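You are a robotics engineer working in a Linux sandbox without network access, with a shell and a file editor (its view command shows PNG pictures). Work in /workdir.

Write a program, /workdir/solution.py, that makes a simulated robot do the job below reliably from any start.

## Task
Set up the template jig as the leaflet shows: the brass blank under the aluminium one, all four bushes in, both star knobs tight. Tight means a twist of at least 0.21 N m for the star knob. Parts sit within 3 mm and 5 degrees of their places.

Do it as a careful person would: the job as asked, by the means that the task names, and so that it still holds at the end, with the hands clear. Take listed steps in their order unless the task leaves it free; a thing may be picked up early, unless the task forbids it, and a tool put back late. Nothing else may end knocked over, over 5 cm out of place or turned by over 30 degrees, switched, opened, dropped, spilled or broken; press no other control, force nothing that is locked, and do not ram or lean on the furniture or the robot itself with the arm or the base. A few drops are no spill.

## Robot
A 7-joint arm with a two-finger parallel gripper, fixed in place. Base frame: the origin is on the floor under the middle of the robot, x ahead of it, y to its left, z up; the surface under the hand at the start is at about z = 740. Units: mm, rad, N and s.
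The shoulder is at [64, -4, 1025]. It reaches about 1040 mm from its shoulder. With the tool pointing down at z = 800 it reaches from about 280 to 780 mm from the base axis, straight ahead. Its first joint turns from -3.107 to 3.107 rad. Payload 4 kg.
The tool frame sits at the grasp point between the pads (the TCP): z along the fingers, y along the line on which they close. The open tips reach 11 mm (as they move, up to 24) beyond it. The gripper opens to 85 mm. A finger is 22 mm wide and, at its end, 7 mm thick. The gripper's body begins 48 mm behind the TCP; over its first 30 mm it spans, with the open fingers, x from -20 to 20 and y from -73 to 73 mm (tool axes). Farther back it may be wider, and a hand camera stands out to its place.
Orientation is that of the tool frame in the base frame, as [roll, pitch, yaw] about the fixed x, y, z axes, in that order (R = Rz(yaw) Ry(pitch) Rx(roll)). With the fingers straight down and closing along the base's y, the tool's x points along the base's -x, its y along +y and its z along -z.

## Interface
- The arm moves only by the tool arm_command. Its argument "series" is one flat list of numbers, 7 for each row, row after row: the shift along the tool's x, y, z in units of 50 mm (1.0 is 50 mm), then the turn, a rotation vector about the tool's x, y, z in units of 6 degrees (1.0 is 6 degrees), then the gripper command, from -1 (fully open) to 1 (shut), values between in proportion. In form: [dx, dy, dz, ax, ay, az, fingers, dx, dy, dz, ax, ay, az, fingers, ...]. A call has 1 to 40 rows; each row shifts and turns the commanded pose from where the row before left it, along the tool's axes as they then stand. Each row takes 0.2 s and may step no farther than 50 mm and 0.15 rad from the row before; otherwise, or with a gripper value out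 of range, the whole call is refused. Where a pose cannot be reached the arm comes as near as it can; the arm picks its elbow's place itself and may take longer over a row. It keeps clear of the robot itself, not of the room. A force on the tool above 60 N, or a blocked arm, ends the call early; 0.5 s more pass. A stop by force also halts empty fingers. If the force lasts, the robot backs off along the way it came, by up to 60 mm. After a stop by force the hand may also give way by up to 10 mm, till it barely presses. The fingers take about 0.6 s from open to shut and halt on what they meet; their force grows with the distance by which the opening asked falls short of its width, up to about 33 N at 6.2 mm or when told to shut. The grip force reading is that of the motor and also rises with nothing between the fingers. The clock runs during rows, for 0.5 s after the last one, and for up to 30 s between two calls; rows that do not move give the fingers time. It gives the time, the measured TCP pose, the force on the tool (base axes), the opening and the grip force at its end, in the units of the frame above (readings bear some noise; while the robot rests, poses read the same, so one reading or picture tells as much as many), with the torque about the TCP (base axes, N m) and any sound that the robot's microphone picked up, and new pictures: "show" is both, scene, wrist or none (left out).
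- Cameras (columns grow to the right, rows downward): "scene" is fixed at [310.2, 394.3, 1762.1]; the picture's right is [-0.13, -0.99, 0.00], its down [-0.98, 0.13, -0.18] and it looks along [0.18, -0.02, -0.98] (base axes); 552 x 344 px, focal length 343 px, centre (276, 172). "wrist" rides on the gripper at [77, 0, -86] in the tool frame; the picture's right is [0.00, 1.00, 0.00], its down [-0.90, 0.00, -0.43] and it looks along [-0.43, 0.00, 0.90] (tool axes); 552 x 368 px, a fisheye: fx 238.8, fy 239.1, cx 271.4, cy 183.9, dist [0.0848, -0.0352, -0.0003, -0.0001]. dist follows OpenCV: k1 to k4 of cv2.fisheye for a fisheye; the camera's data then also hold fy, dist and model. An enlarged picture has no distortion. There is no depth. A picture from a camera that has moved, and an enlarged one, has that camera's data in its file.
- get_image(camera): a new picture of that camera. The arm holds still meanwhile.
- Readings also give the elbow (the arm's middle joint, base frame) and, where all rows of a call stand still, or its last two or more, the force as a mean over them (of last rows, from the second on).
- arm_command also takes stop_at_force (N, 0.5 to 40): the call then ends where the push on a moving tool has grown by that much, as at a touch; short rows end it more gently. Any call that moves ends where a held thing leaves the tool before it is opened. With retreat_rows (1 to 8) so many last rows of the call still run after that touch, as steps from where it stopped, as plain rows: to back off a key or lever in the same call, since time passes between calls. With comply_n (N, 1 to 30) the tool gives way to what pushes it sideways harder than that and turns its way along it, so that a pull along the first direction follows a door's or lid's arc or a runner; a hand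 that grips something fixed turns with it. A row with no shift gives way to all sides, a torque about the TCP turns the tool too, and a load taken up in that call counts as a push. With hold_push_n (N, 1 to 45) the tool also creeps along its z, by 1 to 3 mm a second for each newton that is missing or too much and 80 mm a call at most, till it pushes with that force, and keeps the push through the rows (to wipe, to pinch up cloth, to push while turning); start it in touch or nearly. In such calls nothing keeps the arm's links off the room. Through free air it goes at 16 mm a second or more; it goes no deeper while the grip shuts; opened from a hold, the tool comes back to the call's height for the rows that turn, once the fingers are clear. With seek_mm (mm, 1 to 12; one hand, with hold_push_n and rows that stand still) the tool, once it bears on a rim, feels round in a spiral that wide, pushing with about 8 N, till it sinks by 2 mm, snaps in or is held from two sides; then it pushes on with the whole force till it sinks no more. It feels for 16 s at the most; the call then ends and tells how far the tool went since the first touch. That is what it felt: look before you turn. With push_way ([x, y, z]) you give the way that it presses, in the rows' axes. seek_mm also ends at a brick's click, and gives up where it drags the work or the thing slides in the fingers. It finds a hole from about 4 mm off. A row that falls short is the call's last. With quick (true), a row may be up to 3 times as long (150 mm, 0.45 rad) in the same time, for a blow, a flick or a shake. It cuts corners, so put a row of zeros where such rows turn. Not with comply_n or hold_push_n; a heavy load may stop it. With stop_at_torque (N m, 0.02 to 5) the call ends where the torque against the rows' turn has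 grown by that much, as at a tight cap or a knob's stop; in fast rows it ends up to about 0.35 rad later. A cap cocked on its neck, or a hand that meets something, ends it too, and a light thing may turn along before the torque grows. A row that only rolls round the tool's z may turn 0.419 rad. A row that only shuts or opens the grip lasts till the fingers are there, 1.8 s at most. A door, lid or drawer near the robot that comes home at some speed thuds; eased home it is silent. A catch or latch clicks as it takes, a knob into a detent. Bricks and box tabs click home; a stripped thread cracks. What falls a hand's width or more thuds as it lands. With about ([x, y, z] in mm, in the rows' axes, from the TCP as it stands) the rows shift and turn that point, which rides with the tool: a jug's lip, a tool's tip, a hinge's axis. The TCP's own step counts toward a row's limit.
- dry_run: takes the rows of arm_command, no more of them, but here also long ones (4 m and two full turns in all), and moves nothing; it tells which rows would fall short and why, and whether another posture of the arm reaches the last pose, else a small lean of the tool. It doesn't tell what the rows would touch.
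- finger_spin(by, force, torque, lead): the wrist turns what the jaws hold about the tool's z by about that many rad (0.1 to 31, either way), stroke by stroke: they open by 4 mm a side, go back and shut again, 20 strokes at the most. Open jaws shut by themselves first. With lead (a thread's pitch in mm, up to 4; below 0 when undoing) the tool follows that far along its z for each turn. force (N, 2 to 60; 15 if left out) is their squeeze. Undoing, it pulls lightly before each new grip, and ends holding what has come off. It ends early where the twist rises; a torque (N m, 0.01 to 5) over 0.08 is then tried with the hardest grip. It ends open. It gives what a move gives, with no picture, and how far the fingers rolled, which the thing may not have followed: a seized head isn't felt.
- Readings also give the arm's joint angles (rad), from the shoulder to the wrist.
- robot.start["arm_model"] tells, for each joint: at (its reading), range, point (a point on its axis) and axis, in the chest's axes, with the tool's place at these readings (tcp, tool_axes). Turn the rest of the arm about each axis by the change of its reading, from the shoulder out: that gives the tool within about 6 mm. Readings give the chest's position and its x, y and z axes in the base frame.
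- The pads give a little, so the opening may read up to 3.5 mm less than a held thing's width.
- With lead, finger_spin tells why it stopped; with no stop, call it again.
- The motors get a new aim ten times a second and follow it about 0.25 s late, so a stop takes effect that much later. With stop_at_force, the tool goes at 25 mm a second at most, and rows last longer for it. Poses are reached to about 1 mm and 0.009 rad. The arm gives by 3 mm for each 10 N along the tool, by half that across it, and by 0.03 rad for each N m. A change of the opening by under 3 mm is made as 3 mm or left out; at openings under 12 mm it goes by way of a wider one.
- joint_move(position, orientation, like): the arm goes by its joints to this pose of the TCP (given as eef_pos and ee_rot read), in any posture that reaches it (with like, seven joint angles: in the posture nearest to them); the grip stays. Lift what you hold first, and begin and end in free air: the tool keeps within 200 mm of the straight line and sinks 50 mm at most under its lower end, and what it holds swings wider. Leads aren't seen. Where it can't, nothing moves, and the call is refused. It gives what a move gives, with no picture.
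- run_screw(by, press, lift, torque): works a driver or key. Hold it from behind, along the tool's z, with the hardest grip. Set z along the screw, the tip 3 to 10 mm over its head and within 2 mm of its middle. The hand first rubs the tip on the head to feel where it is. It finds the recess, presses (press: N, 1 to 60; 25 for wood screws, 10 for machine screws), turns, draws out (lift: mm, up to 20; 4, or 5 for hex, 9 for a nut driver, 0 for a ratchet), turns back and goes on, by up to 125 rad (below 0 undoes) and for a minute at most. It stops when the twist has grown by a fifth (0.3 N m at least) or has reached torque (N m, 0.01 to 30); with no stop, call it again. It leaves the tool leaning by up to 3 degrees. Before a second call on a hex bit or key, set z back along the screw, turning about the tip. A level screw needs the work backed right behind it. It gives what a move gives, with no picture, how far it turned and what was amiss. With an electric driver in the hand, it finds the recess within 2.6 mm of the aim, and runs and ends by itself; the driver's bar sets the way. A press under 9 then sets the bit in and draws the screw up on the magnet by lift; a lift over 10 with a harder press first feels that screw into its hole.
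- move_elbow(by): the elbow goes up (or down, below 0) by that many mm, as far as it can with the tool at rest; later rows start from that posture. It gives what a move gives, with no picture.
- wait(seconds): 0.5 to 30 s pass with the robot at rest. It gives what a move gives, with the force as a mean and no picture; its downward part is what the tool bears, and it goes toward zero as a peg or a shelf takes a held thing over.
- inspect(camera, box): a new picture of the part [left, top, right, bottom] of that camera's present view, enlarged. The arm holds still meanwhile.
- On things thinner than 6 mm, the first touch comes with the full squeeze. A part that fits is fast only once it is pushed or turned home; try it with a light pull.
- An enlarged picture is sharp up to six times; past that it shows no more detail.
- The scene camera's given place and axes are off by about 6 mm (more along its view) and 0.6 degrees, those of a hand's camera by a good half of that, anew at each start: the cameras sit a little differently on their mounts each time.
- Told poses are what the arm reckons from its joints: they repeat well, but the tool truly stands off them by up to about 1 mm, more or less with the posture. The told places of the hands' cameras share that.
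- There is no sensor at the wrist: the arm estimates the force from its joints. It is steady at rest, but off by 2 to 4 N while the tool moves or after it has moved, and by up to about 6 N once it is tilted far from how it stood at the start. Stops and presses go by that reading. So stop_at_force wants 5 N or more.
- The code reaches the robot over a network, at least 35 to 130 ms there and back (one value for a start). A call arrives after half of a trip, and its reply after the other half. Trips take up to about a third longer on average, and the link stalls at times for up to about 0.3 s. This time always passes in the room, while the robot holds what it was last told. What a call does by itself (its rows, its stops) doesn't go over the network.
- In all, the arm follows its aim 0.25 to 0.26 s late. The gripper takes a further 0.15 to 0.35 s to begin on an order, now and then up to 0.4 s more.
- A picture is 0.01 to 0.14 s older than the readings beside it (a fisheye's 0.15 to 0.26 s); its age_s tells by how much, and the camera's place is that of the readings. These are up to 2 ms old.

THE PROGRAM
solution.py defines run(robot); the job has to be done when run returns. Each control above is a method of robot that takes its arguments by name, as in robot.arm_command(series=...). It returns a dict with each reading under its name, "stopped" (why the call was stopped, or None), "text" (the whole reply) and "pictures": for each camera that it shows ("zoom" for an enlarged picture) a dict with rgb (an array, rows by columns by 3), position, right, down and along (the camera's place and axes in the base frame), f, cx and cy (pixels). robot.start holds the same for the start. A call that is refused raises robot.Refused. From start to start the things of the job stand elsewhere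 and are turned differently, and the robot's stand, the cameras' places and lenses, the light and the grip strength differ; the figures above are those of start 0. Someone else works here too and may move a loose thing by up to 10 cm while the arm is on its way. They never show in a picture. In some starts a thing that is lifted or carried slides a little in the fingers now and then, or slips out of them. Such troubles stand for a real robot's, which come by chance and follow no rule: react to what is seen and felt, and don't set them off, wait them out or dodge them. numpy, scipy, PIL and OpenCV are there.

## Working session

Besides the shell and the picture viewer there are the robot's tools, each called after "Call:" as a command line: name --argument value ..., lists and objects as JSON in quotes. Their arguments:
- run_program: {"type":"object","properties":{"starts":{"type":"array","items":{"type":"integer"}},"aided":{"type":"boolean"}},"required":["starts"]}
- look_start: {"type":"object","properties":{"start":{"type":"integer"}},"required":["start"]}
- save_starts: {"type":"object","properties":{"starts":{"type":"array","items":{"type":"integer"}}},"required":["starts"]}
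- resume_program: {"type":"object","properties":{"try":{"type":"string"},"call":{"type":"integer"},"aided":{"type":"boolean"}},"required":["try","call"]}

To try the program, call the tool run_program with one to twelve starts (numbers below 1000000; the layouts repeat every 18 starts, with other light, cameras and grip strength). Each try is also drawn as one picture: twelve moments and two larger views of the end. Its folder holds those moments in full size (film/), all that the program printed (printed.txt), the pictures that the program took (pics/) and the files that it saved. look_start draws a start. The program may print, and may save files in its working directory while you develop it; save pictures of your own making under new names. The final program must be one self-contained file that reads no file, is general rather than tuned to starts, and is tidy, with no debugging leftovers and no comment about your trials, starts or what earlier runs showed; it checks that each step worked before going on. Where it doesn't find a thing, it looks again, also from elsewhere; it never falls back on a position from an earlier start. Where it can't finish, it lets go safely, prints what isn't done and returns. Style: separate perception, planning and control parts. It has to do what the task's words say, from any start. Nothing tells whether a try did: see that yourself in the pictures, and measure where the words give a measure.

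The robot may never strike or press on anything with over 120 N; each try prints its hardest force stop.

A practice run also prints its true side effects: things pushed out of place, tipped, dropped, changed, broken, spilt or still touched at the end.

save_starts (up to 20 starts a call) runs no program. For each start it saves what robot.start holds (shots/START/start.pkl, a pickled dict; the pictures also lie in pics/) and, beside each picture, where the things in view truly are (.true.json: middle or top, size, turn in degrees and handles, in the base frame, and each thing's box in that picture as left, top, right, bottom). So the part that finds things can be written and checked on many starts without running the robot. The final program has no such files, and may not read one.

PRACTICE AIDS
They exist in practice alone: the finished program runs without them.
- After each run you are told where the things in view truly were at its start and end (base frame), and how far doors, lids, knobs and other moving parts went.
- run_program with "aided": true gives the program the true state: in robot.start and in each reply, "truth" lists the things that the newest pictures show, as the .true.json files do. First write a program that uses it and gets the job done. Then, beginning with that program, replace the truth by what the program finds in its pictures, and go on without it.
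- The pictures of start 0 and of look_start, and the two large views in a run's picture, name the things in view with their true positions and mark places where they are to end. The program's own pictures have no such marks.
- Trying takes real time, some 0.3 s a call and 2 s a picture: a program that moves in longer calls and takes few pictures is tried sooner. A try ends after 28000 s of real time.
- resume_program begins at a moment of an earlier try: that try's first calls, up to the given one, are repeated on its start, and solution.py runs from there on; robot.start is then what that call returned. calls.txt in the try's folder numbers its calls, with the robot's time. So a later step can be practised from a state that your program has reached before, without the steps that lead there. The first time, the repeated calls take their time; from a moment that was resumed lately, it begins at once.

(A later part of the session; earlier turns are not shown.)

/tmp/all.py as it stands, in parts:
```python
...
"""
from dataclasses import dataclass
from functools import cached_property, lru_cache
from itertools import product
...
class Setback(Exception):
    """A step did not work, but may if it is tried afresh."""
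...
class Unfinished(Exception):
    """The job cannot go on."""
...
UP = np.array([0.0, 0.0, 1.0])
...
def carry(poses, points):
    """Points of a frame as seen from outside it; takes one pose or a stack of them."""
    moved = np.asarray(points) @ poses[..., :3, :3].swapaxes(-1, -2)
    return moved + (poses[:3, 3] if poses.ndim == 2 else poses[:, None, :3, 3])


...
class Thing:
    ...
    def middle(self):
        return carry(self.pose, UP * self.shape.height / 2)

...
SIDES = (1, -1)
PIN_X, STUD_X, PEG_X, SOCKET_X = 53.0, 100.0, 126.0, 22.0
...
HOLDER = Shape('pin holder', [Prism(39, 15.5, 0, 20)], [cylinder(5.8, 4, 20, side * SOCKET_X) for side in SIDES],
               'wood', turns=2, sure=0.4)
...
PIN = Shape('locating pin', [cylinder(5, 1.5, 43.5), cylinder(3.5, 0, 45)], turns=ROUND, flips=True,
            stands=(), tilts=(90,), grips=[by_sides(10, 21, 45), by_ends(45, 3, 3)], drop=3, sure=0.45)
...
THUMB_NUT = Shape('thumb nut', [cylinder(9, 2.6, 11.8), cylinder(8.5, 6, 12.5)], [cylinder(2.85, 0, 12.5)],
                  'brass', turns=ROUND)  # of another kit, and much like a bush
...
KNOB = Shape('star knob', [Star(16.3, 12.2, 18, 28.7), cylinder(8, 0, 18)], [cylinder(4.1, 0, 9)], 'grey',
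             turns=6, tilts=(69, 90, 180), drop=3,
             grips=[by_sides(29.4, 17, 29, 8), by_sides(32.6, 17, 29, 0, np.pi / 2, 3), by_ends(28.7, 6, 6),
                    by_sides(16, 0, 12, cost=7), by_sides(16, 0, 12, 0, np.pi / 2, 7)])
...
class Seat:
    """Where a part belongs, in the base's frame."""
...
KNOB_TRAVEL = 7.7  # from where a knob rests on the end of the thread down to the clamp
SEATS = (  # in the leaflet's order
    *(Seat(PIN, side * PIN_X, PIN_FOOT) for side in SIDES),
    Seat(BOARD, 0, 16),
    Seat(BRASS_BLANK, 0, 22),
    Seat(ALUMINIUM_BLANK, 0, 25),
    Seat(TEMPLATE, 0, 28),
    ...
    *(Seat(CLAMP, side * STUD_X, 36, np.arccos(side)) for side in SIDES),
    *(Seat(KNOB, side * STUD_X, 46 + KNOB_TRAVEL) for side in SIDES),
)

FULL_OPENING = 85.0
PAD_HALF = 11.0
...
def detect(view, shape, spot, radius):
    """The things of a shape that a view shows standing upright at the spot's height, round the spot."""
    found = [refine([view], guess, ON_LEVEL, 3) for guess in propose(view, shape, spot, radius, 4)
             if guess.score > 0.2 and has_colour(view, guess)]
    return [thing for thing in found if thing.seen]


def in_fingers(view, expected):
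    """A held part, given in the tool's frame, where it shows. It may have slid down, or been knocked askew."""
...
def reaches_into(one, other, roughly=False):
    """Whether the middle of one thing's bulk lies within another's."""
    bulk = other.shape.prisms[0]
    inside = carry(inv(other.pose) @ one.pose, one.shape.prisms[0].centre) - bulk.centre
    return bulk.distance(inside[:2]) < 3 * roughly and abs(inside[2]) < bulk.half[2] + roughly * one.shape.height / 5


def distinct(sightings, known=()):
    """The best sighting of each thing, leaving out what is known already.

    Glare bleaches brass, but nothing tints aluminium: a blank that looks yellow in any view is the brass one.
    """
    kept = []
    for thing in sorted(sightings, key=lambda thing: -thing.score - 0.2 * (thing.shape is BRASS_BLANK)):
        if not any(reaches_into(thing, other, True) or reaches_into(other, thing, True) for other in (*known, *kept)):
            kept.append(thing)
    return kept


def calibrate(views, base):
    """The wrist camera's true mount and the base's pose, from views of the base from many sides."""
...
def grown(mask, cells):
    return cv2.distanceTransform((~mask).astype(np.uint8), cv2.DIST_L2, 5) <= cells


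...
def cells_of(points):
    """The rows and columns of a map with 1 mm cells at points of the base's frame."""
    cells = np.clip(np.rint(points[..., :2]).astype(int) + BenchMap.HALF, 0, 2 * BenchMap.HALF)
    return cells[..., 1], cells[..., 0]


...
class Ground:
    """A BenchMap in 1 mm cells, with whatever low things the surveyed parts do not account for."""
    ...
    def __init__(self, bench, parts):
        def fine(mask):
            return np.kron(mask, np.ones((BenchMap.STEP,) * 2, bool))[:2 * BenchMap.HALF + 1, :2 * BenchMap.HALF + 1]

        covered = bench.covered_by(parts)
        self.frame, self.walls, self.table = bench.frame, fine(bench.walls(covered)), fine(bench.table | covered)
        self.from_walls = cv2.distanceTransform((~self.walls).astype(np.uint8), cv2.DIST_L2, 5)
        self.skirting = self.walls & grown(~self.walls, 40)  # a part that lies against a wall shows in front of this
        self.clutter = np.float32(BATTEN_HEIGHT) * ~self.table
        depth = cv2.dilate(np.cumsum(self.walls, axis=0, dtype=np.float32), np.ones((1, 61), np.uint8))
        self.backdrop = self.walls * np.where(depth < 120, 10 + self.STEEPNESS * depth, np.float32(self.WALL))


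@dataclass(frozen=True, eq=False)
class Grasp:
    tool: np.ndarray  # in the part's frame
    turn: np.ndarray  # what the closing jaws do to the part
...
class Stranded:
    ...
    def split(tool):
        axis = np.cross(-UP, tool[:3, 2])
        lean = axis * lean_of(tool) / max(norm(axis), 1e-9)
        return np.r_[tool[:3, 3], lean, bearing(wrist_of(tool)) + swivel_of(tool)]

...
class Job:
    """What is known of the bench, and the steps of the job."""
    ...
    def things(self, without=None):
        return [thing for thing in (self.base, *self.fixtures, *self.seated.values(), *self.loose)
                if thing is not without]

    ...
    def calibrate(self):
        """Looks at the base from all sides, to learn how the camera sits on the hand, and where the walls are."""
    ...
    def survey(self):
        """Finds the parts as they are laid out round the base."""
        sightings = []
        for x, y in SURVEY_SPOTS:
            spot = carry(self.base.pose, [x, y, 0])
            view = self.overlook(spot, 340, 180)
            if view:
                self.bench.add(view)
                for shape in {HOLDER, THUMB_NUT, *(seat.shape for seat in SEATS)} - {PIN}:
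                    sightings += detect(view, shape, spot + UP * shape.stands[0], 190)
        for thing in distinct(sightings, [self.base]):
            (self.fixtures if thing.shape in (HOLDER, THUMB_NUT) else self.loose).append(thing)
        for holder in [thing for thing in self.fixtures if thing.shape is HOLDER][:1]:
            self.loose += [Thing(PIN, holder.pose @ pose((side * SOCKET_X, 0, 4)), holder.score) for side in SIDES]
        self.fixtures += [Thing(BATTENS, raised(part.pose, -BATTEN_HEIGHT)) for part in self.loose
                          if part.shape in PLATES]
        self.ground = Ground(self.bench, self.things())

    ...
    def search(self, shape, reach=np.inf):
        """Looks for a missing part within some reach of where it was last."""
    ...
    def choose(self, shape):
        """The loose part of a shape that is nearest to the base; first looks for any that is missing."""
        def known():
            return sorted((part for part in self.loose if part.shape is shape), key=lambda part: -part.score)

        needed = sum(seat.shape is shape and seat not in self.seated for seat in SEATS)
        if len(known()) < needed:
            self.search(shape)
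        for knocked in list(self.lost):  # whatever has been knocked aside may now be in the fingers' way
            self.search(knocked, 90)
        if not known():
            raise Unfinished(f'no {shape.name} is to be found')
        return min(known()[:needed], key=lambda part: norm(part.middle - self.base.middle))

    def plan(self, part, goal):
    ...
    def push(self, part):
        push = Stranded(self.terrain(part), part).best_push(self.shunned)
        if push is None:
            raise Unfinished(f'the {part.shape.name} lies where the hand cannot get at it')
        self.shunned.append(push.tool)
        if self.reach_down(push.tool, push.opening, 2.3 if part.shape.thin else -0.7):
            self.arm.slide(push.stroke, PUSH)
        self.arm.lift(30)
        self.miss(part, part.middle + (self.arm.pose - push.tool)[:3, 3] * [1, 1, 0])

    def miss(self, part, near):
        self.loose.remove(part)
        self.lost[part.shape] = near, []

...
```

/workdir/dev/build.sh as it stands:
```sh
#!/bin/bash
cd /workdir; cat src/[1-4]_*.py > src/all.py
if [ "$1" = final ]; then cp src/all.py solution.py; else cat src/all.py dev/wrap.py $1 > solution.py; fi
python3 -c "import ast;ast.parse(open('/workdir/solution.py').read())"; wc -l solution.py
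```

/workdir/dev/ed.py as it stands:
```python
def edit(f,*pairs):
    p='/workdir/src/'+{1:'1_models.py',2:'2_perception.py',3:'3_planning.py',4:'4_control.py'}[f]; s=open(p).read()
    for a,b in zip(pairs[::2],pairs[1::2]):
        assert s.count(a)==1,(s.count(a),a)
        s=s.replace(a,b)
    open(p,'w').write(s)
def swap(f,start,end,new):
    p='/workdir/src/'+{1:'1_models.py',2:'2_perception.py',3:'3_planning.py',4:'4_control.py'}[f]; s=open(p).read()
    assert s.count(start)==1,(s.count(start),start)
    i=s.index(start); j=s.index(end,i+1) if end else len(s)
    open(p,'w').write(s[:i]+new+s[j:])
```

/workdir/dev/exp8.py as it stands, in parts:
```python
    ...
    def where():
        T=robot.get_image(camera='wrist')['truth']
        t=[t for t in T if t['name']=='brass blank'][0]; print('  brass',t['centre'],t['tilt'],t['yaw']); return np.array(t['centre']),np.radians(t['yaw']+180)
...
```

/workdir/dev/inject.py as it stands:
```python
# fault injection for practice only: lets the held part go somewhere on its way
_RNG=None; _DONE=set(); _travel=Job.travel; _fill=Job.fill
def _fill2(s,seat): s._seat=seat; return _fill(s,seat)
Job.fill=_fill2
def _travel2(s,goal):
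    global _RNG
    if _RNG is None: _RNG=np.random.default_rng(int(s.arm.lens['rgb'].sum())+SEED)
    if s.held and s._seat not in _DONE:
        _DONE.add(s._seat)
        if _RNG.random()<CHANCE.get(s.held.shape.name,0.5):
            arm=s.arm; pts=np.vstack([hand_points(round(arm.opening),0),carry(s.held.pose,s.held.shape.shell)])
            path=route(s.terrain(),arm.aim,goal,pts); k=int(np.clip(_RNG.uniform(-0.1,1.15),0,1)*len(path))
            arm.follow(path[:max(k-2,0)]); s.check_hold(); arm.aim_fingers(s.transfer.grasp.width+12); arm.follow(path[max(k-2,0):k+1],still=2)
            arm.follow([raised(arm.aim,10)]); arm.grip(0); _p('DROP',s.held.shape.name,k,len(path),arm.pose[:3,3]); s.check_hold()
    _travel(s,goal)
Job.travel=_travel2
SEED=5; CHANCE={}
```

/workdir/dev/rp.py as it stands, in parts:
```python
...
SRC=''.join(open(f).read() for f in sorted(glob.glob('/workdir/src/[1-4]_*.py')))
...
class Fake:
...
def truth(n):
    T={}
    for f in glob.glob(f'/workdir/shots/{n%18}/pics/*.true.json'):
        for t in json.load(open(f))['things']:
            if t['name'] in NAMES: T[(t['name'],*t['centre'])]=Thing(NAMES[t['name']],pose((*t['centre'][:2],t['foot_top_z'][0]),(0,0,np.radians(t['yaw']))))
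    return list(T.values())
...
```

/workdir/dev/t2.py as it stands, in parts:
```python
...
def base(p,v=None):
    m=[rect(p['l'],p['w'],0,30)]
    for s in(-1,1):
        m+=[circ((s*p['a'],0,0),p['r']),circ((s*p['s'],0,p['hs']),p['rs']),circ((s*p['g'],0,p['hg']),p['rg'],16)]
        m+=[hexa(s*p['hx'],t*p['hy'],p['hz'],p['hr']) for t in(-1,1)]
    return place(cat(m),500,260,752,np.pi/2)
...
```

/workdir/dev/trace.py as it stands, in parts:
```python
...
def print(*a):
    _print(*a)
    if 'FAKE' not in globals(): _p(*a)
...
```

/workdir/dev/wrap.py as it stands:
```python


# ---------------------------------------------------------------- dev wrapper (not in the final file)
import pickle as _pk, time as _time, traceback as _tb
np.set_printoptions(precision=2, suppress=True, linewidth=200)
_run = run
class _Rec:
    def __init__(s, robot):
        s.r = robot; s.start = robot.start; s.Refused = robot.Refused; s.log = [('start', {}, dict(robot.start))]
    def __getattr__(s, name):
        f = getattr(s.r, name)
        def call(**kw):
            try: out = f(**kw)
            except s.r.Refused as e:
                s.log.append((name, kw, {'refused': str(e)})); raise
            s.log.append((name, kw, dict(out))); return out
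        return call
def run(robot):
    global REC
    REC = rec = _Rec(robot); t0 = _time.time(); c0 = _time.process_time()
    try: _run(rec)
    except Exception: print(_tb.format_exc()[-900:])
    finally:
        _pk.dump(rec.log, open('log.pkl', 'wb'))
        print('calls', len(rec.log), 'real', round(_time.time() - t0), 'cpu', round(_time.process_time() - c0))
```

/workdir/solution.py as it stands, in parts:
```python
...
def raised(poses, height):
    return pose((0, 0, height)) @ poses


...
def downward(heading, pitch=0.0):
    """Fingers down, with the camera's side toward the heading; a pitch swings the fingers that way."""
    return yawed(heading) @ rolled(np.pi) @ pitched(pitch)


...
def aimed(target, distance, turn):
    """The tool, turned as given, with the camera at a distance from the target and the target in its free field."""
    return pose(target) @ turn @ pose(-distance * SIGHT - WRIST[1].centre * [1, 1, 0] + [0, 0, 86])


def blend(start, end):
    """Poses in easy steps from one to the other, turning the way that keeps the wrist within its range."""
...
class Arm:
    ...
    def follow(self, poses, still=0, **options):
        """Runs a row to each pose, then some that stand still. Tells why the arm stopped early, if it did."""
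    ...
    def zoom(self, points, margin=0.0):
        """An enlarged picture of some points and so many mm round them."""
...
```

```bash
cd /workdir; python3 - <<'E'
import sys; sys.path.insert(0,'dev')
from ed import *
edit(1,"""    *(Seat(KNOB, side * STUD_X, 46 + KNOB_TRAVEL) for side in SIDES),
)
""","""    *(Seat(KNOB, side * STUD_X, 46 + KNOB_TRAVEL) for side in SIDES),
)
STOCK = Counter([HOLDER, *[THUMB_NUT] * 2, *(seat.shape for seat in SEATS)])  # how many of each there may be
""","from dataclasses import dataclass\n","from collections import Counter\nfrom dataclasses import dataclass\n")
edit(2,"""    return [thing for thing in found if thing.seen]


def in_fingers""","""    return [thing for thing in found if thing.score > 0.9 * shape.sure]  # each gets a closer look later


def in_fingers""",
'''    """The best sighting of each thing, leaving out what is known already.
''','''    """The best sighting of each thing, leaving out what is known already, and any more than there can be.
''',
"""        if not any(reaches_into(thing, other, True) or reaches_into(other, thing, True) for other in (*known, *kept)):
            kept.append(thing)
""","""        taken = any(reaches_into(thing, other, True) or reaches_into(other, thing, True) for other in (*known, *kept))
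        if not taken and sum(other.shape is thing.shape for other in kept) < STOCK[thing.shape]:
            kept.append(thing)
""")
edit(3,"""        self.backdrop = self.walls * np.where(depth < 120, 10 + self.STEEPNESS * depth, np.float32(self.WALL))
""","""        self.backdrop = self.walls * np.where(depth < 120, 10 + self.STEEPNESS * depth, np.float32(self.WALL))

    def has_room_at(self, point):
        \"\"\"Whether a part can lie at a point; what shows on a wall or a leaflet is only a picture.\"\"\"
        return grown(~self.walls, 20)[cells_of(carry(inv(self.frame), point))]
""")
edit(4,"""                for shape in {HOLDER, THUMB_NUT, *(seat.shape for seat in SEATS)} - {PIN}:
                    sightings += detect(view, shape, spot + UP * shape.stands[0], 190)
        for thing in distinct(sightings, [self.base]):
            (self.fixtures if thing.shape in (HOLDER, THUMB_NUT) else self.loose).append(thing)
        for holder in [thing for thing in self.fixtures if thing.shape is HOLDER][:1]:
""","""                sightings += [thing for shape in STOCK for rise in shape.stands[:1]
                              for thing in detect(view, shape, spot + rise * UP, 190)]
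        ground = Ground(self.bench, [self.base])
        for thing in distinct([thing for thing in sightings if ground.has_room_at(thing.middle)], [self.base]):
            (self.fixtures if thing.shape in (HOLDER, THUMB_NUT) else self.loose).append(thing)
        for holder in [thing for thing in self.fixtures if thing.shape is HOLDER]:
""",
"""        def known():
            return sorted((part for part in self.loose if part.shape is shape), key=lambda part: -part.score)

        needed = sum(seat.shape is shape and seat not in self.seated for seat in SEATS)
        if len(known()) < needed:
            self.search(shape)
        for knocked in list(self.lost):  # whatever has been knocked aside may now be in the fingers' way
            self.search(knocked, 90)
        if not known():
            raise Unfinished(f'no {shape.name} is to be found')
        return min(known()[:needed], key=lambda part: norm(part.middle - self.base.middle))
""","""        if sum(thing.shape is shape for thing in self.things()) < STOCK[shape]:
            self.search(shape)
        for knocked in list(self.lost):  # whatever has been knocked aside may now be in the fingers' way
            self.search(knocked, 90)
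        known = [part for part in self.loose if part.shape is shape]
        if not known:
            raise Unfinished(f'no {shape.name} is to be found')
        return min(known, key=lambda part: norm(part.middle - self.base.middle))
""",
"""        if push is None:
            raise Unfinished(f'the {part.shape.name} lies where the hand cannot get at it')
""","""        if push is None:
            self.miss(part, part.middle)
            raise Setback(f'the {part.shape.name} seems to lie where the hand cannot get at it')
""")
E
cat > /tmp/sv.py <<'E'
import sys,time
exec(open('/workdir/dev/rp.py').read())
for run in sys.argv[1:]:
    try:
        t0=time.time()
        FAKE=Fake(run); job=Job(FAKE); job.calibrate(); t1=time.time(); job.survey(); t2=time.time()
    except End as e: print(run,'END',e); continue
    T=truth(int(run.split('start')[1]))
    bad=[]
    for p in job.loose:
        d=min(norm(p.middle-t.middle) for t in T if t.shape is p.shape)
        if d>3.5: bad.append((p.shape.name,p.middle.round().tolist(),round(p.score,2),round(d,1)))
    print(run,len(job.loose),[ (f.shape.name,round(f.score,2)) for f in job.fixtures if f.score],bad,round(t2-t1),flush=True)
E
export OMP_NUM_THREADS=1; python3 /tmp/sv.py 050_start141 053_start147 053_start152 035_start107 > /tmp/o1 2>&1 & python3 /tmp/sv.py 035_start104 053_start145 053_start146 053_start148 > /tmp/o2 2>&1; wait; cat /tmp/o1 /tmp/o2
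```

```text
050_start141 16 [('thumb nut', 0.63), ('pin holder', 0.48)] [] 20
Traceback (most recent call last):
  File "/tmp/sv.py", line 11, in <module>
    d=min(norm(p.middle-t.middle) for t in T if t.shape is p.shape)
ValueError: min() iterable argument is empty
035_start104 16 [('thumb nut', 0.72), ('pin holder', 0.52)] [('large bush', [331.0, -368.0, 748.0], 0.7, np.float64(96.6))] 20
053_start145 16 [('thumb nut', 0.69), ('pin holder', 0.48)] [('locating pin', [521.0, -541.0, 766.0], 0.48, np.float64(43.2))] 19
053_start146 16 [('thumb nut', 0.8), ('pin holder', 0.66)] [] 18
053_start148 16 [('thumb nut', 0.76), ('pin holder', 0.53)] [] 20
```

```bash
cd /workdir; sed -i 's/d=min(norm(p.middle-t.middle) for t in T if t.shape is p.shape)/d=min((norm(p.middle-t.middle) for t in T if t.shape is p.shape),default=0); n=sum(t.shape is p.shape for t in T)/; s/if d>3.5:/if d>3.5 and n==STOCK[p.shape]:/' /tmp/sv.py
export OMP_NUM_THREADS=1; python3 /tmp/sv.py  053_start147 053_start152 035_start107 053_start149 053_start150 053_start151 > /tmp/o1 2>&1 & python3 /tmp/sv.py 035_start104 050_start135 050_start138 050_start139 050_start140 050_start142 > /tmp/o2 2>&1; wait; cat /tmp/o1 /tmp/o2
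```

```text
053_start147 16 [('thumb nut', 0.72), ('pin holder', 0.48)] [('star knob', [330.0, -507.0, 753.0], 0.63, np.float64(3.6))] 20
053_start152 16 [('thumb nut', 0.76), ('pin holder', 0.49)] [] 20
035_start107 16 [('thumb nut', 0.73), ('pin holder', 0.49)] [] 21
053_start149 16 [('thumb nut', 0.73), ('pin holder', 0.52)] [] 21
053_start150 16 [('thumb nut', 0.82), ('pin holder', 0.57)] [] 21
053_start151 16 [('thumb nut', 0.82), ('pin holder', 0.55)] [] 20
035_start104 16 [('thumb nut', 0.72), ('pin holder', 0.52)] [('large bush', [331.0, -368.0, 748.0], 0.7, np.float64(96.6))] 20
050_start135 16 [('thumb nut', 0.79), ('pin holder', 0.55)] [] 20
050_start138 16 [('thumb nut', 0.74), ('pin holder', 0.51)] [] 21
050_start139 16 [('thumb nut', 0.75), ('pin holder', 0.63)] [] 20
050_start140 16 [('thumb nut', 0.73), ('pin holder', 0.53)] [] 21
050_start142 16 [('thumb nut', 0.81), ('pin holder', 0.58)] [('heel spacer', [384.0, 247.0, 750.0], 0.75, np.float64(40.6))] 20
```

```bash
cd /workdir; dev/build.sh "dev/trace.py dev/inject.py"; cp src/all.py dev/vers/054_all.py; awk 'length>120' src/all.py | wc -l
```

```text
2051 solution.py
0
```

Call:
run_program --starts '[147,152,153,154,155,156,157,158]'

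```text
start 147: the program ran to its end; ended at 1502 s after 496 calls; force stops 0; side effects: none; picture: runs/054_start147/film.png
truly, at the start (base frame, mm): locating pin middle [572.0, -491.0, 766.0], turned 180.0 degrees; locating pin middle [528.0, -491.0, 766.0], turned 180.0 degrees; brown backing board middle [240.0, -608.0, 755.0], turned 180.0 degrees; brass blank middle [55.0, -439.0, 753.0], turned 179.0 degrees; long aluminium blank middle [55.0, -608.0, 753.0], turned 180.0 degrees; red drill template middle [55.0, -522.0, 756.0], turned 180.0 degrees; large drill bush middle [450.0, -645.0, 749.0], turned 89.0 degrees; small drill bush middle [275.0, -366.0, 749.0], turned -122.0 degrees; small drill bush middle [211.0, -319.0, 749.0], turned 25.0 degrees; large drill bush middle [455.0, -558.0, 749.0], turned 4.0 degrees; blue heel spacer middle [639.0, -501.0, 750.0], turned 22.0 degrees; strap clamp middle [373.0, -609.0, 745.0], turned 168.0 degrees; blue heel spacer middle [528.0, -529.0, 750.0], turned -3.0 degrees; strap clamp middle [385.0, -344.0, 745.0], turned 166.0 degrees; star knob middle [333.0, -506.0, 754.0], turned 75.0 degrees; star knob middle [589.0, -277.0, 754.0], turned 40.0 degrees
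truly, at the end (base frame, mm): locating pin middle [363.0, -451.0, 767.0], turned -176.0 degrees; locating pin middle [257.0, -452.0, 767.0], turned 180.0 degrees; brown backing board middle [310.0, -452.0, 759.0], turned -180.0 degrees; brass blank middle [310.0, -452.0, 763.0], turned -180.0 degrees; long aluminium blank middle [309.0, -451.0, 766.0], turned -180.0 degrees; red drill template middle [309.0, -451.0, 772.0], turned -180.0 degrees; large drill bush middle [344.0, -451.0, 777.0], turned 133.0 degrees; small drill bush middle [298.0, -451.0, 777.0], turned -122.0 degrees; small drill bush middle [320.0, -452.0, 777.0], turned 38.0 degrees; large drill bush middle [275.0, -452.0, 777.0], turned 16.0 degrees; blue heel spacer middle [435.0, -451.0, 766.0], turned 28.0 degrees; strap clamp middle [410.0, -451.0, 781.0], turned 0.0 degrees; strap clamp middle [210.0, -451.0, 781.0], turned 180.0 degrees; star knob middle [210.0, -451.0, 801.0], turned -162.0 degrees; star knob middle [410.0, -451.0, 801.0], turned -42.0 degrees; brass thumb nut middle [-80.0, -519.0, 746.0], turned -90.0 degrees
Trying again: the brass blank slipped out of the fingers.
Trying again: the drill template slipped out of the fingers.
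Trying again: the fingers did not close on the large bush.
Trying again: the large bush is not where it was seen.
Trying again: the large bush slipped out of the fingers.
Trying again: the large bush slipped out of the fingers.
Trying again: the heel spacer slipped out of the fingers.
Trying again: the heel spacer slipped out of the fingers.
Trying again: the strap clamp slipped out of the fingers.
Trying again: the star knob slipped out of the fingers.
Trying again: the star knob slipped out of the fingers.
The jig is set up and both knobs are tight.
calls 497 real 1569 cpu 312

start 152: the program ran to its end; ended at 1827 s after 597 calls; force stops 0; side effects: none; picture: runs/054_start152/film.png
truly, at the start (base frame, mm): locating pin middle [572.0, -491.0, 766.0], turned 180.0 degrees; locating pin middle [528.0, -491.0, 766.0], turned 180.0 degrees; brown backing board middle [240.0, -608.0, 755.0], turned 180.0 degrees; brass blank middle [55.0, -436.0, 753.0], turned 180.0 degrees; long aluminium blank middle [55.0, -608.0, 753.0], turned 180.0 degrees; red drill template middle [55.0, -522.0, 756.0], turned 180.0 degrees; large drill bush middle [565.0, -432.0, 749.0], turned -34.0 degrees; small drill bush middle [643.0, -486.0, 749.0], turned 149.0 degrees; small drill bush middle [299.0, -374.0, 749.0], turned 154.0 degrees; large drill bush middle [227.0, -370.0, 749.0], turned -103.0 degrees; blue heel spacer middle [544.0, -360.0, 750.0], turned 37.0 degrees; strap clamp middle [513.0, -588.0, 745.0], turned -126.0 degrees; blue heel spacer middle [413.0, -306.0, 750.0], turned -44.0 degrees; strap clamp middle [653.0, -554.0, 745.0], turned 168.0 degrees; star knob middle [603.0, -654.0, 754.0], turned -144.0 degrees; star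 knob middle [317.0, -285.0, 754.0], turned 147.0 degrees
truly, at the end (base frame, mm): locating pin middle [363.0, -450.0, 767.0], turned 173.0 degrees; locating pin middle [257.0, -450.0, 767.0], turned 169.0 degrees; brown backing board middle [310.0, -451.0, 759.0], turned 180.0 degrees; brass blank middle [310.0, -450.0, 763.0], turned 180.0 degrees; long aluminium blank middle [311.0, -450.0, 766.0], turned 180.0 degrees; red drill template middle [310.0, -449.0, 772.0], turned 180.0 degrees; large drill bush middle [276.0, -449.0, 777.0], turned -36.0 degrees; small drill bush middle [321.0, -449.0, 777.0], turned 146.0 degrees; small drill bush middle [299.0, -449.0, 777.0], turned 158.0 degrees; large drill bush middle [344.0, -450.0, 777.0], turned -14.0 degrees; blue heel spacer middle [435.0, -451.0, 766.0], turned 42.0 degrees; strap clamp middle [210.0, -452.0, 781.0], turned 180.0 degrees; strap clamp middle [410.0, -452.0, 781.0], turned 0.0 degrees; star knob middle [410.0, -451.0, 801.0], turned -166.0 degrees; star knob middle [210.0, -451.0, 801.0], turned 79.0 degrees; brass thumb nut middle [-80.0, -519.0, 746.0], turned -90.0 degrees
Trying again: the locating pin slipped out of the fingers.
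Trying again: the aluminium blank slipped out of the fingers.
Trying again: the drill template slipped out of the fingers.
Trying again: the small bush slipped out of the fingers.
Trying again: the small bush did not stay as it was put.
Trying again: the large bush slipped out of the fingers.
Trying again: the large bush slipped out of the fingers.
Trying again: the large bush slipped out of the fingers.
Trying again: the heel spacer slipped out of the fingers.
Trying again: the heel spacer slipped out of the fingers.
Trying again: the strap clamp slipped out of the fingers.
Trying again: the strap clamp slipped out of the fingers.
Trying again: the star knob slipped out of the fingers.
Trying again: the star knob slipped out of the fingers.
The jig is set up and both knobs are tight.
calls 598 real 1894 cpu 439

start 153: the program ran to its end; ended at 2024 s after 641 calls; force stops 0; side effects: none; picture: runs/054_start153/film.png
truly, at the start (base frame, mm): locating pin middle [541.0, 522.0, 766.0], turned -90.0 degrees; locating pin middle [541.0, 478.0, 766.0], turned -90.0 degrees; brown backing board middle [658.0, 190.0, 755.0], turned -90.0 degrees; brass blank middle [486.0, 5.0, 753.0], turned -90.0 degrees; long aluminium blank middle [658.0, 5.0, 753.0], turned -90.0 degrees; red drill template middle [572.0, 5.0, 756.0], turned -90.0 degrees; large drill bush middle [747.0, 530.0, 749.0], turned 143.0 degrees; small drill bush middle [330.0, 91.0, 749.0], turned 133.0 degrees; small drill bush middle [399.0, 255.0, 749.0], turned -77.0 degrees; large drill bush middle [635.0, 332.0, 749.0], turned 8.0 degrees; blue heel spacer middle [680.0, 424.0, 750.0], turned 173.0 degrees; strap clamp middle [434.0, 487.0, 745.0], turned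 174.0 degrees; blue heel spacer middle [411.0, 414.0, 750.0], turned 148.0 degrees; strap clamp middle [607.0, 600.0, 745.0], turned 68.0 degrees; star knob middle [619.0, 427.0, 754.0], turned 121.0 degrees; star knob middle [309.0, 565.0, 754.0], turned 101.0 degrees
truly, at the end (base frame, mm): locating pin middle [501.0, 313.0, 767.0], turned -91.0 degrees; locating pin middle [501.0, 207.0, 767.0], turned -89.0 degrees; brown backing board middle [501.0, 260.0, 759.0], turned -90.0 degrees; brass blank middle [501.0, 261.0, 763.0], turned -90.0 degrees; long aluminium blank middle [501.0, 260.0, 766.0], turned -90.0 degrees; red drill template middle [502.0, 260.0, 772.0], turned -90.0 degrees; large drill bush middle [502.0, 294.0, 777.0], turned -159.0 degrees; small drill bush middle [502.0, 271.0, 777.0], turned 59.0 degrees; small drill bush middle [502.0, 250.0, 777.0], turned -63.0 degrees; large drill bush middle [502.0, 227.0, 777.0], turned 9.0 degrees; blue heel spacer middle [501.0, 386.0, 766.0], turned -157.0 degrees; strap clamp middle [501.0, 161.0, 781.0], turned -90.0 degrees; blue heel spacer middle [501.0, 134.0, 766.0], turned 147.0 degrees; strap clamp middle [501.0, 360.0, 781.0], turned 90.0 degrees; star knob middle [501.0, 160.0, 801.0], turned -72.0 degrees; star knob middle [501.0, 360.0, 801.0], turned 42.0 degrees
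Trying again: the locating pin slipped out of the fingers.
Trying again: the backing board slipped out of the fingers.
Trying again: the backing board did not stay as it was put.
Trying again: the brass blank slipped out of the fingers.
Trying again: the small bush slipped out of the fingers.
Trying again: the strap clamp slipped out of the fingers.
Trying again: the star knob slipped out of the fingers.
The jig is set up and both knobs are tight.
calls 642 real 1970 cpu 506

start 154: the program ran to its end; ended at 1708 s after 544 calls; force stops 0; side effects: none; picture: runs/054_start154/film.png
truly, at the start (base frame, mm): locating pin middle [541.0, 522.0, 766.0], turned -90.0 degrees; locating pin middle [541.0, 478.0, 766.0], turned -90.0 degrees; brown backing board middle [658.0, 190.0, 755.0], turned -90.0 degrees; brass blank middle [486.0, 5.0, 753.0], turned -90.0 degrees; long aluminium blank middle [658.0, 5.0, 753.0], turned -90.0 degrees; red drill template middle [576.0, 5.0, 756.0], turned -91.0 degrees; large drill bush middle [619.0, 463.0, 749.0], turned 102.0 degrees; small drill bush middle [362.0, 417.0, 749.0], turned 139.0 degrees; small drill bush middle [407.0, 358.0, 749.0], turned -4.0 degrees; large drill bush middle [354.0, 474.0, 749.0], turned -30.0 degrees; blue heel spacer middle [434.0, 244.0, 750.0], turned -118.0 degrees; strap clamp middle [592.0, 337.0, 745.0], turned 102.0 degrees; blue heel spacer middle [312.0, 420.0, 750.0], turned -175.0 degrees; strap clamp middle [486.0, 595.0, 745.0], turned 157.0 degrees; star knob middle [604.0, 611.0, 754.0], turned -111.0 degrees; star knob middle [647.0, 399.0, 754.0], turned 96.0 degrees
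truly, at the end (base frame, mm): locating pin middle [501.0, 313.0, 767.0], turned 169.0 degrees; locating pin middle [501.0, 207.0, 766.0], turned -101.0 degrees; brown backing board middle [501.0, 261.0, 759.0], turned -90.0 degrees; brass blank middle [501.0, 260.0, 763.0], turned -90.0 degrees; long aluminium blank middle [501.0, 260.0, 766.0], turned -90.0 degrees; red drill template middle [501.0, 260.0, 772.0], turned -90.0 degrees; large drill bush middle [501.0, 226.0, 777.0], turned 103.0 degrees; small drill bush middle [502.0, 271.0, 777.0], turned 137.0 degrees; small drill bush middle [501.0, 249.0, 777.0], turned -6.0 degrees; large drill bush middle [502.0, 294.0, 777.0], turned -20.0 degrees; blue heel spacer middle [501.0, 134.0, 766.0], turned -145.0 degrees; strap clamp middle [501.0, 161.0, 781.0], turned -90.0 degrees; blue heel spacer middle [501.0, 386.0, 766.0], turned -167.0 degrees; strap clamp middle [500.0, 360.0, 781.0], turned 89.0 degrees; star knob middle [501.0, 360.0, 801.0], turned -75.0 degrees; star knob middle [501.0, 160.0, 801.0], turned 46.0 degrees
Trying again: the locating pin slipped out of the fingers.
Trying again: the locating pin slipped out of the fingers.
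Trying again: the backing board slipped out of the fingers.
Trying again: a strap clamp had to be taken out of the way.
Trying again: the backing board had to be pushed into the open.
Trying again: the backing board had to be pushed into the open.
Trying again: the drill template slipped out of the fingers.
Trying again: the large bush slipped out of the fingers.
Trying again: the heel spacer slipped out of the fingers.
Trying again: the heel spacer had to be pushed into the open.
Trying again: the heel spacer slipped out of the fingers.
Trying again: the strap clamp slipped out of the fingers.
Trying again: the strap clamp did not stay as it was put.
Trying again: the star knob slipped out of the fingers.
The jig is set up and both knobs are tight.
calls 545 real 1841 cpu 461

start 155: the program ran to its end; ended at 1405 s after 469 calls; force stops 0; side effects: none; picture: runs/054_start155/film.png
truly, at the start (base frame, mm): locating pin middle [541.0, 472.0, 766.0], turned -90.0 degrees; locating pin middle [541.0, 428.0, 766.0], turned -90.0 degrees; brown backing board middle [658.0, 140.0, 755.0], turned -90.0 degrees; brass blank middle [486.0, -45.0, 753.0], turned -90.0 degrees; long aluminium blank middle [658.0, -45.0, 753.0], turned -90.0 degrees; red drill template middle [572.0, -45.0, 756.0], turned -90.0 degrees; large drill bush middle [587.0, 306.0, 749.0], turned 59.0 degrees; small drill bush middle [307.0, 350.0, 749.0], turned 41.0 degrees; small drill bush middle [448.0, 410.0, 749.0], turned -132.0 degrees; large drill bush middle [615.0, 371.0, 749.0], turned -159.0 degrees; blue heel spacer middle [353.0, 544.0, 750.0], turned -157.0 degrees; strap clamp middle [599.0, 96.0, 745.0], turned -79.0 degrees; blue heel spacer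 middle [493.0, 413.0, 750.0], turned -114.0 degrees; strap clamp middle [705.0, 484.0, 745.0], turned -110.0 degrees; star knob middle [606.0, 494.0, 754.0], turned -22.0 degrees; star knob middle [413.0, 305.0, 754.0], turned -47.0 degrees
truly, at the end (base frame, mm): locating pin middle [501.0, 263.0, 767.0], turned -93.0 degrees; locating pin middle [501.0, 157.0, 766.0], turned -101.0 degrees; brown backing board middle [501.0, 210.0, 759.0], turned -90.0 degrees; long aluminium blank middle [501.0, 211.0, 766.0], turned -90.0 degrees; red drill template middle [501.0, 211.0, 772.0], turned -90.0 degrees; large drill bush middle [502.0, 177.0, 777.0], turned 59.0 degrees; small drill bush middle [501.0, 221.0, 777.0], turned -15.0 degrees; small drill bush middle [501.0, 200.0, 777.0], turned -131.0 degrees; large drill bush middle [501.0, 245.0, 777.0], turned -160.0 degrees; blue heel spacer middle [501.0, 336.0, 766.0], turned -8.0 degrees; strap clamp middle [502.0, 111.0, 781.0], turned -90.0 degrees; strap clamp middle [502.0, 310.0, 781.0], turned 90.0 degrees; star knob middle [501.0, 310.0, 801.0], turned -78.0 degrees; star knob middle [501.0, 110.0, 801.0], turned -68.0 degrees; template jig leaflet middle [851.0, 197.0, 873.0], turned -94.0 degrees; brass thumb nut middle [569.0, -180.0, 746.0], turned 0.0 degrees
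Trying again: the locating pin slipped out of the fingers.
Trying again: the brass blank slipped out of the fingers.
Trying again: the drill template slipped out of the fingers.
Trying again: the small bush slipped out of the fingers.
Trying again: the heel spacer slipped out of the fingers.
Trying again: the strap clamp slipped out of the fingers.
Trying again: the star knob slipped out of the fingers.
The jig is set up and both knobs are tight.
calls 470 real 1398 cpu 257

start 156: the program ran to its end; ended at 1463 s after 456 calls; force stops 0; side effects: none; picture: runs/054_start156/film.png
truly, at the start (base frame, mm): locating pin middle [541.0, 522.0, 766.0], turned -90.0 degrees; locating pin middle [541.0, 478.0, 766.0], turned -90.0 degrees; brown backing board middle [658.0, 190.0, 755.0], turned -90.0 degrees; brass blank middle [486.0, 5.0, 753.0], turned -90.0 degrees; long aluminium blank middle [658.0, 5.0, 753.0], turned -90.0 degrees; red drill template middle [572.0, 5.0, 756.0], turned -90.0 degrees; large drill bush middle [703.0, 481.0, 749.0], turned 149.0 degrees; small drill bush middle [580.0, 394.0, 749.0], turned -66.0 degrees; small drill bush middle [415.0, 193.0, 749.0], turned 113.0 degrees; large drill bush middle [408.0, 393.0, 749.0], turned 77.0 degrees; blue heel spacer middle [369.0, 213.0, 750.0], turned 143.0 degrees; strap clamp middle [678.0, 399.0, 745.0], turned -41.0 degrees; blue heel spacer middle [598.0, 457.0, 750.0], turned -95.0 degrees; strap clamp middle [648.0, 559.0, 745.0], turned 164.0 degrees; star knob middle [679.0, 331.0, 754.0], turned 18.0 degrees; star knob middle [358.0, 369.0, 754.0], turned 48.0 degrees
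truly, at the end (base frame, mm): locating pin middle [501.0, 313.0, 767.0], turned -92.0 degrees; locating pin middle [501.0, 207.0, 767.0], turned -91.0 degrees; brown backing board middle [500.0, 260.0, 759.0], turned -90.0 degrees; brass blank middle [501.0, 261.0, 763.0], turned -90.0 degrees; long aluminium blank middle [501.0, 261.0, 766.0], turned -90.0 degrees; red drill template middle [501.0, 260.0, 772.0], turned -90.0 degrees; large drill bush middle [501.0, 293.0, 777.0], turned 180.0 degrees; small drill bush middle [501.0, 271.0, 777.0], turned -36.0 degrees; small drill bush middle [502.0, 249.0, 777.0], turned 134.0 degrees; large drill bush middle [501.0, 225.0, 777.0], turned 77.0 degrees; strap clamp middle [501.0, 160.0, 781.0], turned -90.0 degrees; blue heel spacer middle [501.0, 387.0, 766.0], turned -37.0 degrees; strap clamp middle [501.0, 360.0, 781.0], turned 90.0 degrees; star knob middle [501.0, 360.0, 801.0], turned -16.0 degrees; star knob middle [501.0, 160.0, 801.0], turned -11.0 degrees; brass thumb nut middle [569.0, -130.0, 746.0], turned 0.0 degrees
Trying again: the brass blank slipped out of the fingers.
Trying again: the aluminium blank slipped out of the fingers.
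Trying again: the aluminium blank had to be pushed into the open.
Trying again: the drill template slipped out of the fingers.
Trying again: the small bush slipped out of the fingers.
Trying again: the heel spacer slipped out of the fingers.
Trying again: the heel spacer slipped out of the fingers.
Trying again: the strap clamp slipped out of the fingers.
Trying again: the star knob slipped out of the fingers.
The jig is set up and both knobs are tight.
calls 457 real 1550 cpu 338

start 157: the program ran to its end; ended at 2016 s after 650 calls; force stops 0; side effects: none; picture: runs/054_start157/film.png
truly, at the start (base frame, mm): locating pin middle [541.0, 472.0, 766.0], turned -90.0 degrees; locating pin middle [541.0, 428.0, 766.0], turned -90.0 degrees; brown backing board middle [664.0, 139.0, 755.0], turned -89.0 degrees; brass blank middle [486.0, -45.0, 753.0], turned -90.0 degrees; long aluminium blank middle [658.0, -45.0, 753.0], turned -90.0 degrees; red drill template middle [572.0, -45.0, 756.0], turned -90.0 degrees; large drill bush middle [367.0, 130.0, 749.0], turned -176.0 degrees; small drill bush middle [360.0, 438.0, 749.0], turned -29.0 degrees; small drill bush middle [310.0, 63.0, 749.0], turned 4.0 degrees; large drill bush middle [331.0, 338.0, 749.0], turned 18.0 degrees; blue heel spacer middle [659.0, 544.0, 750.0], turned -144.0 degrees; strap clamp middle [398.0, 294.0, 745.0], turned -116.0 degrees; blue heel spacer middle [409.0, 136.0, 750.0], turned -37.0 degrees; strap clamp middle [432.0, 408.0, 745.0], turned 68.0 degrees; star knob middle [653.0, 429.0, 754.0], turned -44.0 degrees; star knob middle [282.0, 522.0, 754.0], turned 37.0 degrees
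truly, at the end (base frame, mm): locating pin middle [501.0, 157.0, 767.0], turned -101.0 degrees; locating pin middle [502.0, 263.0, 767.0], turned -147.0 degrees; brown backing board middle [502.0, 210.0, 759.0], turned -90.0 degrees; long aluminium blank middle [502.0, 210.0, 766.0], turned -90.0 degrees; red drill template middle [502.0, 210.0, 772.0], turned -90.0 degrees; large drill bush middle [503.0, 244.0, 777.0], turned 1.0 degrees; small drill bush middle [502.0, 199.0, 777.0], turned -30.0 degrees; small drill bush middle [503.0, 221.0, 777.0], turned -48.0 degrees; large drill bush middle [502.0, 176.0, 777.0], turned 17.0 degrees; blue heel spacer middle [501.0, 336.0, 766.0], turned -55.0 degrees; strap clamp middle [502.0, 310.0, 781.0], turned 90.0 degrees; strap clamp middle [501.0, 110.0, 781.0], turned -90.0 degrees; star knob middle [501.0, 110.0, 801.0], turned 168.0 degrees; star knob middle [501.0, 310.0, 801.0], turned -16.0 degrees; template jig leaflet middle [840.0, 146.0, 873.0], turned -91.0 degrees; brass thumb nut middle [569.0, -180.0, 746.0], turned 0.0 degrees
Trying again: the locating pin slipped out of the fingers.
Trying again: the locating pin slipped out of the fingers.
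Trying again: a strap clamp had to be taken out of the way.
Trying again: the locating pin slipped out of the fingers.
Trying again: the backing board slipped out of the fingers.
Trying again: the brass blank slipped out of the fingers.
Trying again: the aluminium blank slipped out of the fingers.
Trying again: the small bush slipped out of the fingers.
Trying again: the large bush slipped out of the fingers.
Trying again: the heel spacer slipped out of the fingers.
Trying again: the strap clamp slipped out of the fingers.
Trying again: the star knob slipped out of the fingers.
The jig is set up and both knobs are tight.
calls 651 real 2020 cpu 468

start 158: the program ran to its end; ended at 1400 s after 456 calls; force stops 0; side effects: none; picture: runs/054_start158/film.png
truly, at the start (base frame, mm): brown backing board middle [190.0, -658.0, 755.0], turned -180.0 degrees; brass blank middle [5.0, -486.0, 753.0], turned -180.0 degrees; long aluminium blank middle [5.0, -658.0, 753.0], turned -180.0 degrees; red drill template middle [5.0, -572.0, 756.0], turned -180.0 degrees; large drill bush middle [234.0, -368.0, 749.0], turned 17.0 degrees; small drill bush middle [195.0, -592.0, 749.0], turned -94.0 degrees; small drill bush middle [231.0, -555.0, 749.0], turned 109.0 degrees; large drill bush middle [242.0, -414.0, 749.0], turned -121.0 degrees; blue heel spacer middle [144.0, -412.0, 750.0], turned -60.0 degrees; strap clamp middle [331.0, -622.0, 745.0], turned 57.0 degrees; blue heel spacer middle [374.0, -327.0, 750.0], turned 93.0 degrees; strap clamp middle [435.0, -692.0, 745.0], turned -127.0 degrees; star knob middle [581.0, -703.0, 754.0], turned 91.0 degrees; star knob middle [509.0, -364.0, 754.0], turned -50.0 degrees
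truly, at the end (base frame, mm): locating pin middle [313.0, -501.0, 767.0], turned -169.0 degrees; locating pin middle [207.0, -501.0, 767.0], turned -175.0 degrees; brown backing board middle [260.0, -501.0, 759.0], turned 180.0 degrees; brass blank middle [260.0, -502.0, 763.0], turned -180.0 degrees; long aluminium blank middle [260.0, -501.0, 766.0], turned 180.0 degrees; red drill template middle [260.0, -501.0, 772.0], turned 180.0 degrees; large drill bush middle [295.0, -501.0, 777.0], turned -86.0 degrees; small drill bush middle [271.0, -501.0, 777.0], turned -103.0 degrees; small drill bush middle [249.0, -501.0, 777.0], turned 104.0 degrees; large drill bush middle [227.0, -501.0, 777.0], turned -121.0 degrees; strap clamp middle [161.0, -501.0, 781.0], turned 180.0 degrees; blue heel spacer middle [386.0, -501.0, 766.0], turned 97.0 degrees; strap clamp middle [360.0, -502.0, 781.0], turned 1.0 degrees; star knob middle [360.0, -501.0, 801.0], turned 69.0 degrees; star knob middle [160.0, -501.0, 801.0], turned -101.0 degrees; brass thumb nut middle [-130.0, -569.0, 746.0], turned -90.0 degrees
Trying again: the small bush slipped out of the fingers.
Trying again: the small bush slipped out of the fingers.
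Trying again: the large bush slipped out of the fingers.
Trying again: the strap clamp slipped out of the fingers.
Trying again: the star knob slipped out of the fingers.
Trying again: the star knob slipped out of the fingers.
Trying again: the star knob had to be pushed into the open.
Trying again: the star knob did not stay as it was put.
The jig is set up and both knobs are tight.
calls 457 real 1375 cpu 252
```

```bash
cd /workdir; ls dev; ls runs | head -8; ls runs/00[1-4]*/pics | head -60; ls *.png *.md *.txt 2>/dev/null
```

```text
a.png
b.png
build.sh
calls.py
cov.py
cov2.py
ed.py
exp1.py
exp2.py
exp3.py
exp4.py
exp5.py
exp6.py
exp7.py
exp8.py
geo.py
inject.py
lib.py
m_scene0.png
m_scene1.png
m_wrist0.png
m_wrist1.png
marg.py
mkres.py
mo.py
mont.py
odd.py
pic.py
pics.py
pnp.pkl
rp.py
show.py
st.py
st0.py
state
t1.py
t2.py
t3.py
t4.py
tp1.py
tp10.py
tp11.py
tp2.py
tp3.py
tp4.py
tp5.py
tp6.py
tp7.py
tp8.py
tp9.py
trace.py
vers
wrap.py
020_start0
020_start14
020_start2
020_start4
021_start2
021_start4
021_start6
021_start9ls: cannot access 'runs/00[1-4]*/pics': No such file or directory
```

```bash
cd /workdir; cat > /tmp/lf.py <<'E'
import sys
exec(open('/workdir/dev/rp.py').read())
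open('/workdir/solution.py','w').write(SRC+'''
def run(robot):
    job=Job(robot); job.calibrate(); arm=job.arm
    spot=np.array([851.0,197.0,873.0])
    tool=aimed(spot,330,downward(0,1.0))
    arm.follow(blend(arm.aim,raised(tool,40)),still=2)
    for dy in (0,):
        arm.zoom((spot+[0,dy,0])[None],170)
        arm.zoom((spot+[0,70,30])[None],80)
        arm.zoom((spot+[0,-70,30])[None],80)
''')
E
python3 /tmp/lf.py
```

```text
(no output)
```

Call:
resume_program --try "054_start155" --call 0

```text
refused: call: 1 to 469 in that try
```

Call:
run_program --starts '[155]' --aided true

```text
start 155: the program ran to its end; ended at 51 s after 23 calls; force stops 0; side effects: none; picture: runs/055_start155/film.png
truly, at the start (base frame, mm): locating pin middle [541.0, 472.0, 766.0], turned -90.0 degrees; locating pin middle [541.0, 428.0, 766.0], turned -90.0 degrees; brown backing board middle [658.0, 140.0, 755.0], turned -90.0 degrees; brass blank middle [486.0, -45.0, 753.0], turned -90.0 degrees; long aluminium blank middle [658.0, -45.0, 753.0], turned -90.0 degrees; red drill template middle [572.0, -45.0, 756.0], turned -90.0 degrees; large drill bush middle [587.0, 306.0, 749.0], turned 59.0 degrees; small drill bush middle [307.0, 350.0, 749.0], turned 41.0 degrees; small drill bush middle [448.0, 410.0, 749.0], turned -132.0 degrees; large drill bush middle [615.0, 371.0, 749.0], turned -159.0 degrees; blue heel spacer middle [353.0, 544.0, 750.0], turned -157.0 degrees; strap clamp middle [599.0, 96.0, 745.0], turned -79.0 degrees; blue heel spacer middle [493.0, 413.0, 750.0], turned -114.0 degrees; strap clamp middle [705.0, 484.0, 745.0], turned -110.0 degrees; star knob middle [606.0, 494.0, 754.0], turned -22.0 degrees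; star knob middle [413.0, 305.0, 754.0], turned -47.0 degrees
truly, at the end (base frame, mm): locating pin middle [541.0, 428.0, 766.0], turned -90.0 degrees; brown backing board middle [658.0, 140.0, 755.0], turned -90.0 degrees; brass blank middle [486.0, -45.0, 753.0], turned -90.0 degrees; long aluminium blank middle [658.0, -45.0, 753.0], turned -90.0 degrees; red drill template middle [572.0, -45.0, 756.0], turned -90.0 degrees; large drill bush middle [587.0, 306.0, 749.0], turned 59.0 degrees; small drill bush middle [307.0, 350.0, 749.0], turned 41.0 degrees; small drill bush middle [448.0, 410.0, 749.0], turned -132.0 degrees; large drill bush middle [615.0, 371.0, 749.0], turned -159.0 degrees; blue heel spacer middle [353.0, 544.0, 750.0], turned -157.0 degrees; strap clamp middle [599.0, 96.0, 745.0], turned -79.0 degrees; blue heel spacer middle [493.0, 413.0, 750.0], turned -114.0 degrees; strap clamp middle [705.0, 484.0, 745.0], turned -110.0 degrees; star knob middle [413.0, 305.0, 754.0], turned -47.0 degrees; template jig leaflet middle [851.0, 197.0, 873.0], turned -94.0 degrees
```

```bash
cd /workdir; dev/build.sh final; ls runs/055_start155/pics | grep png | tail -4; python3 - <<'E'
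import cv2,glob,numpy as np
f=sorted(glob.glob('/workdir/runs/055_start155/pics/*zoom*.png'))[-3:]
ims=[cv2.resize(cv2.imread(x),(640,640),interpolation=cv2.INTER_CUBIC) for x in f]
cv2.imwrite('/workdir/dev/a.png',np.hstack(ims))
E
```

```text
1945 solution.py
024_zoom.png
027_zoom.png
028_zoom.png
029_zoom.png
```

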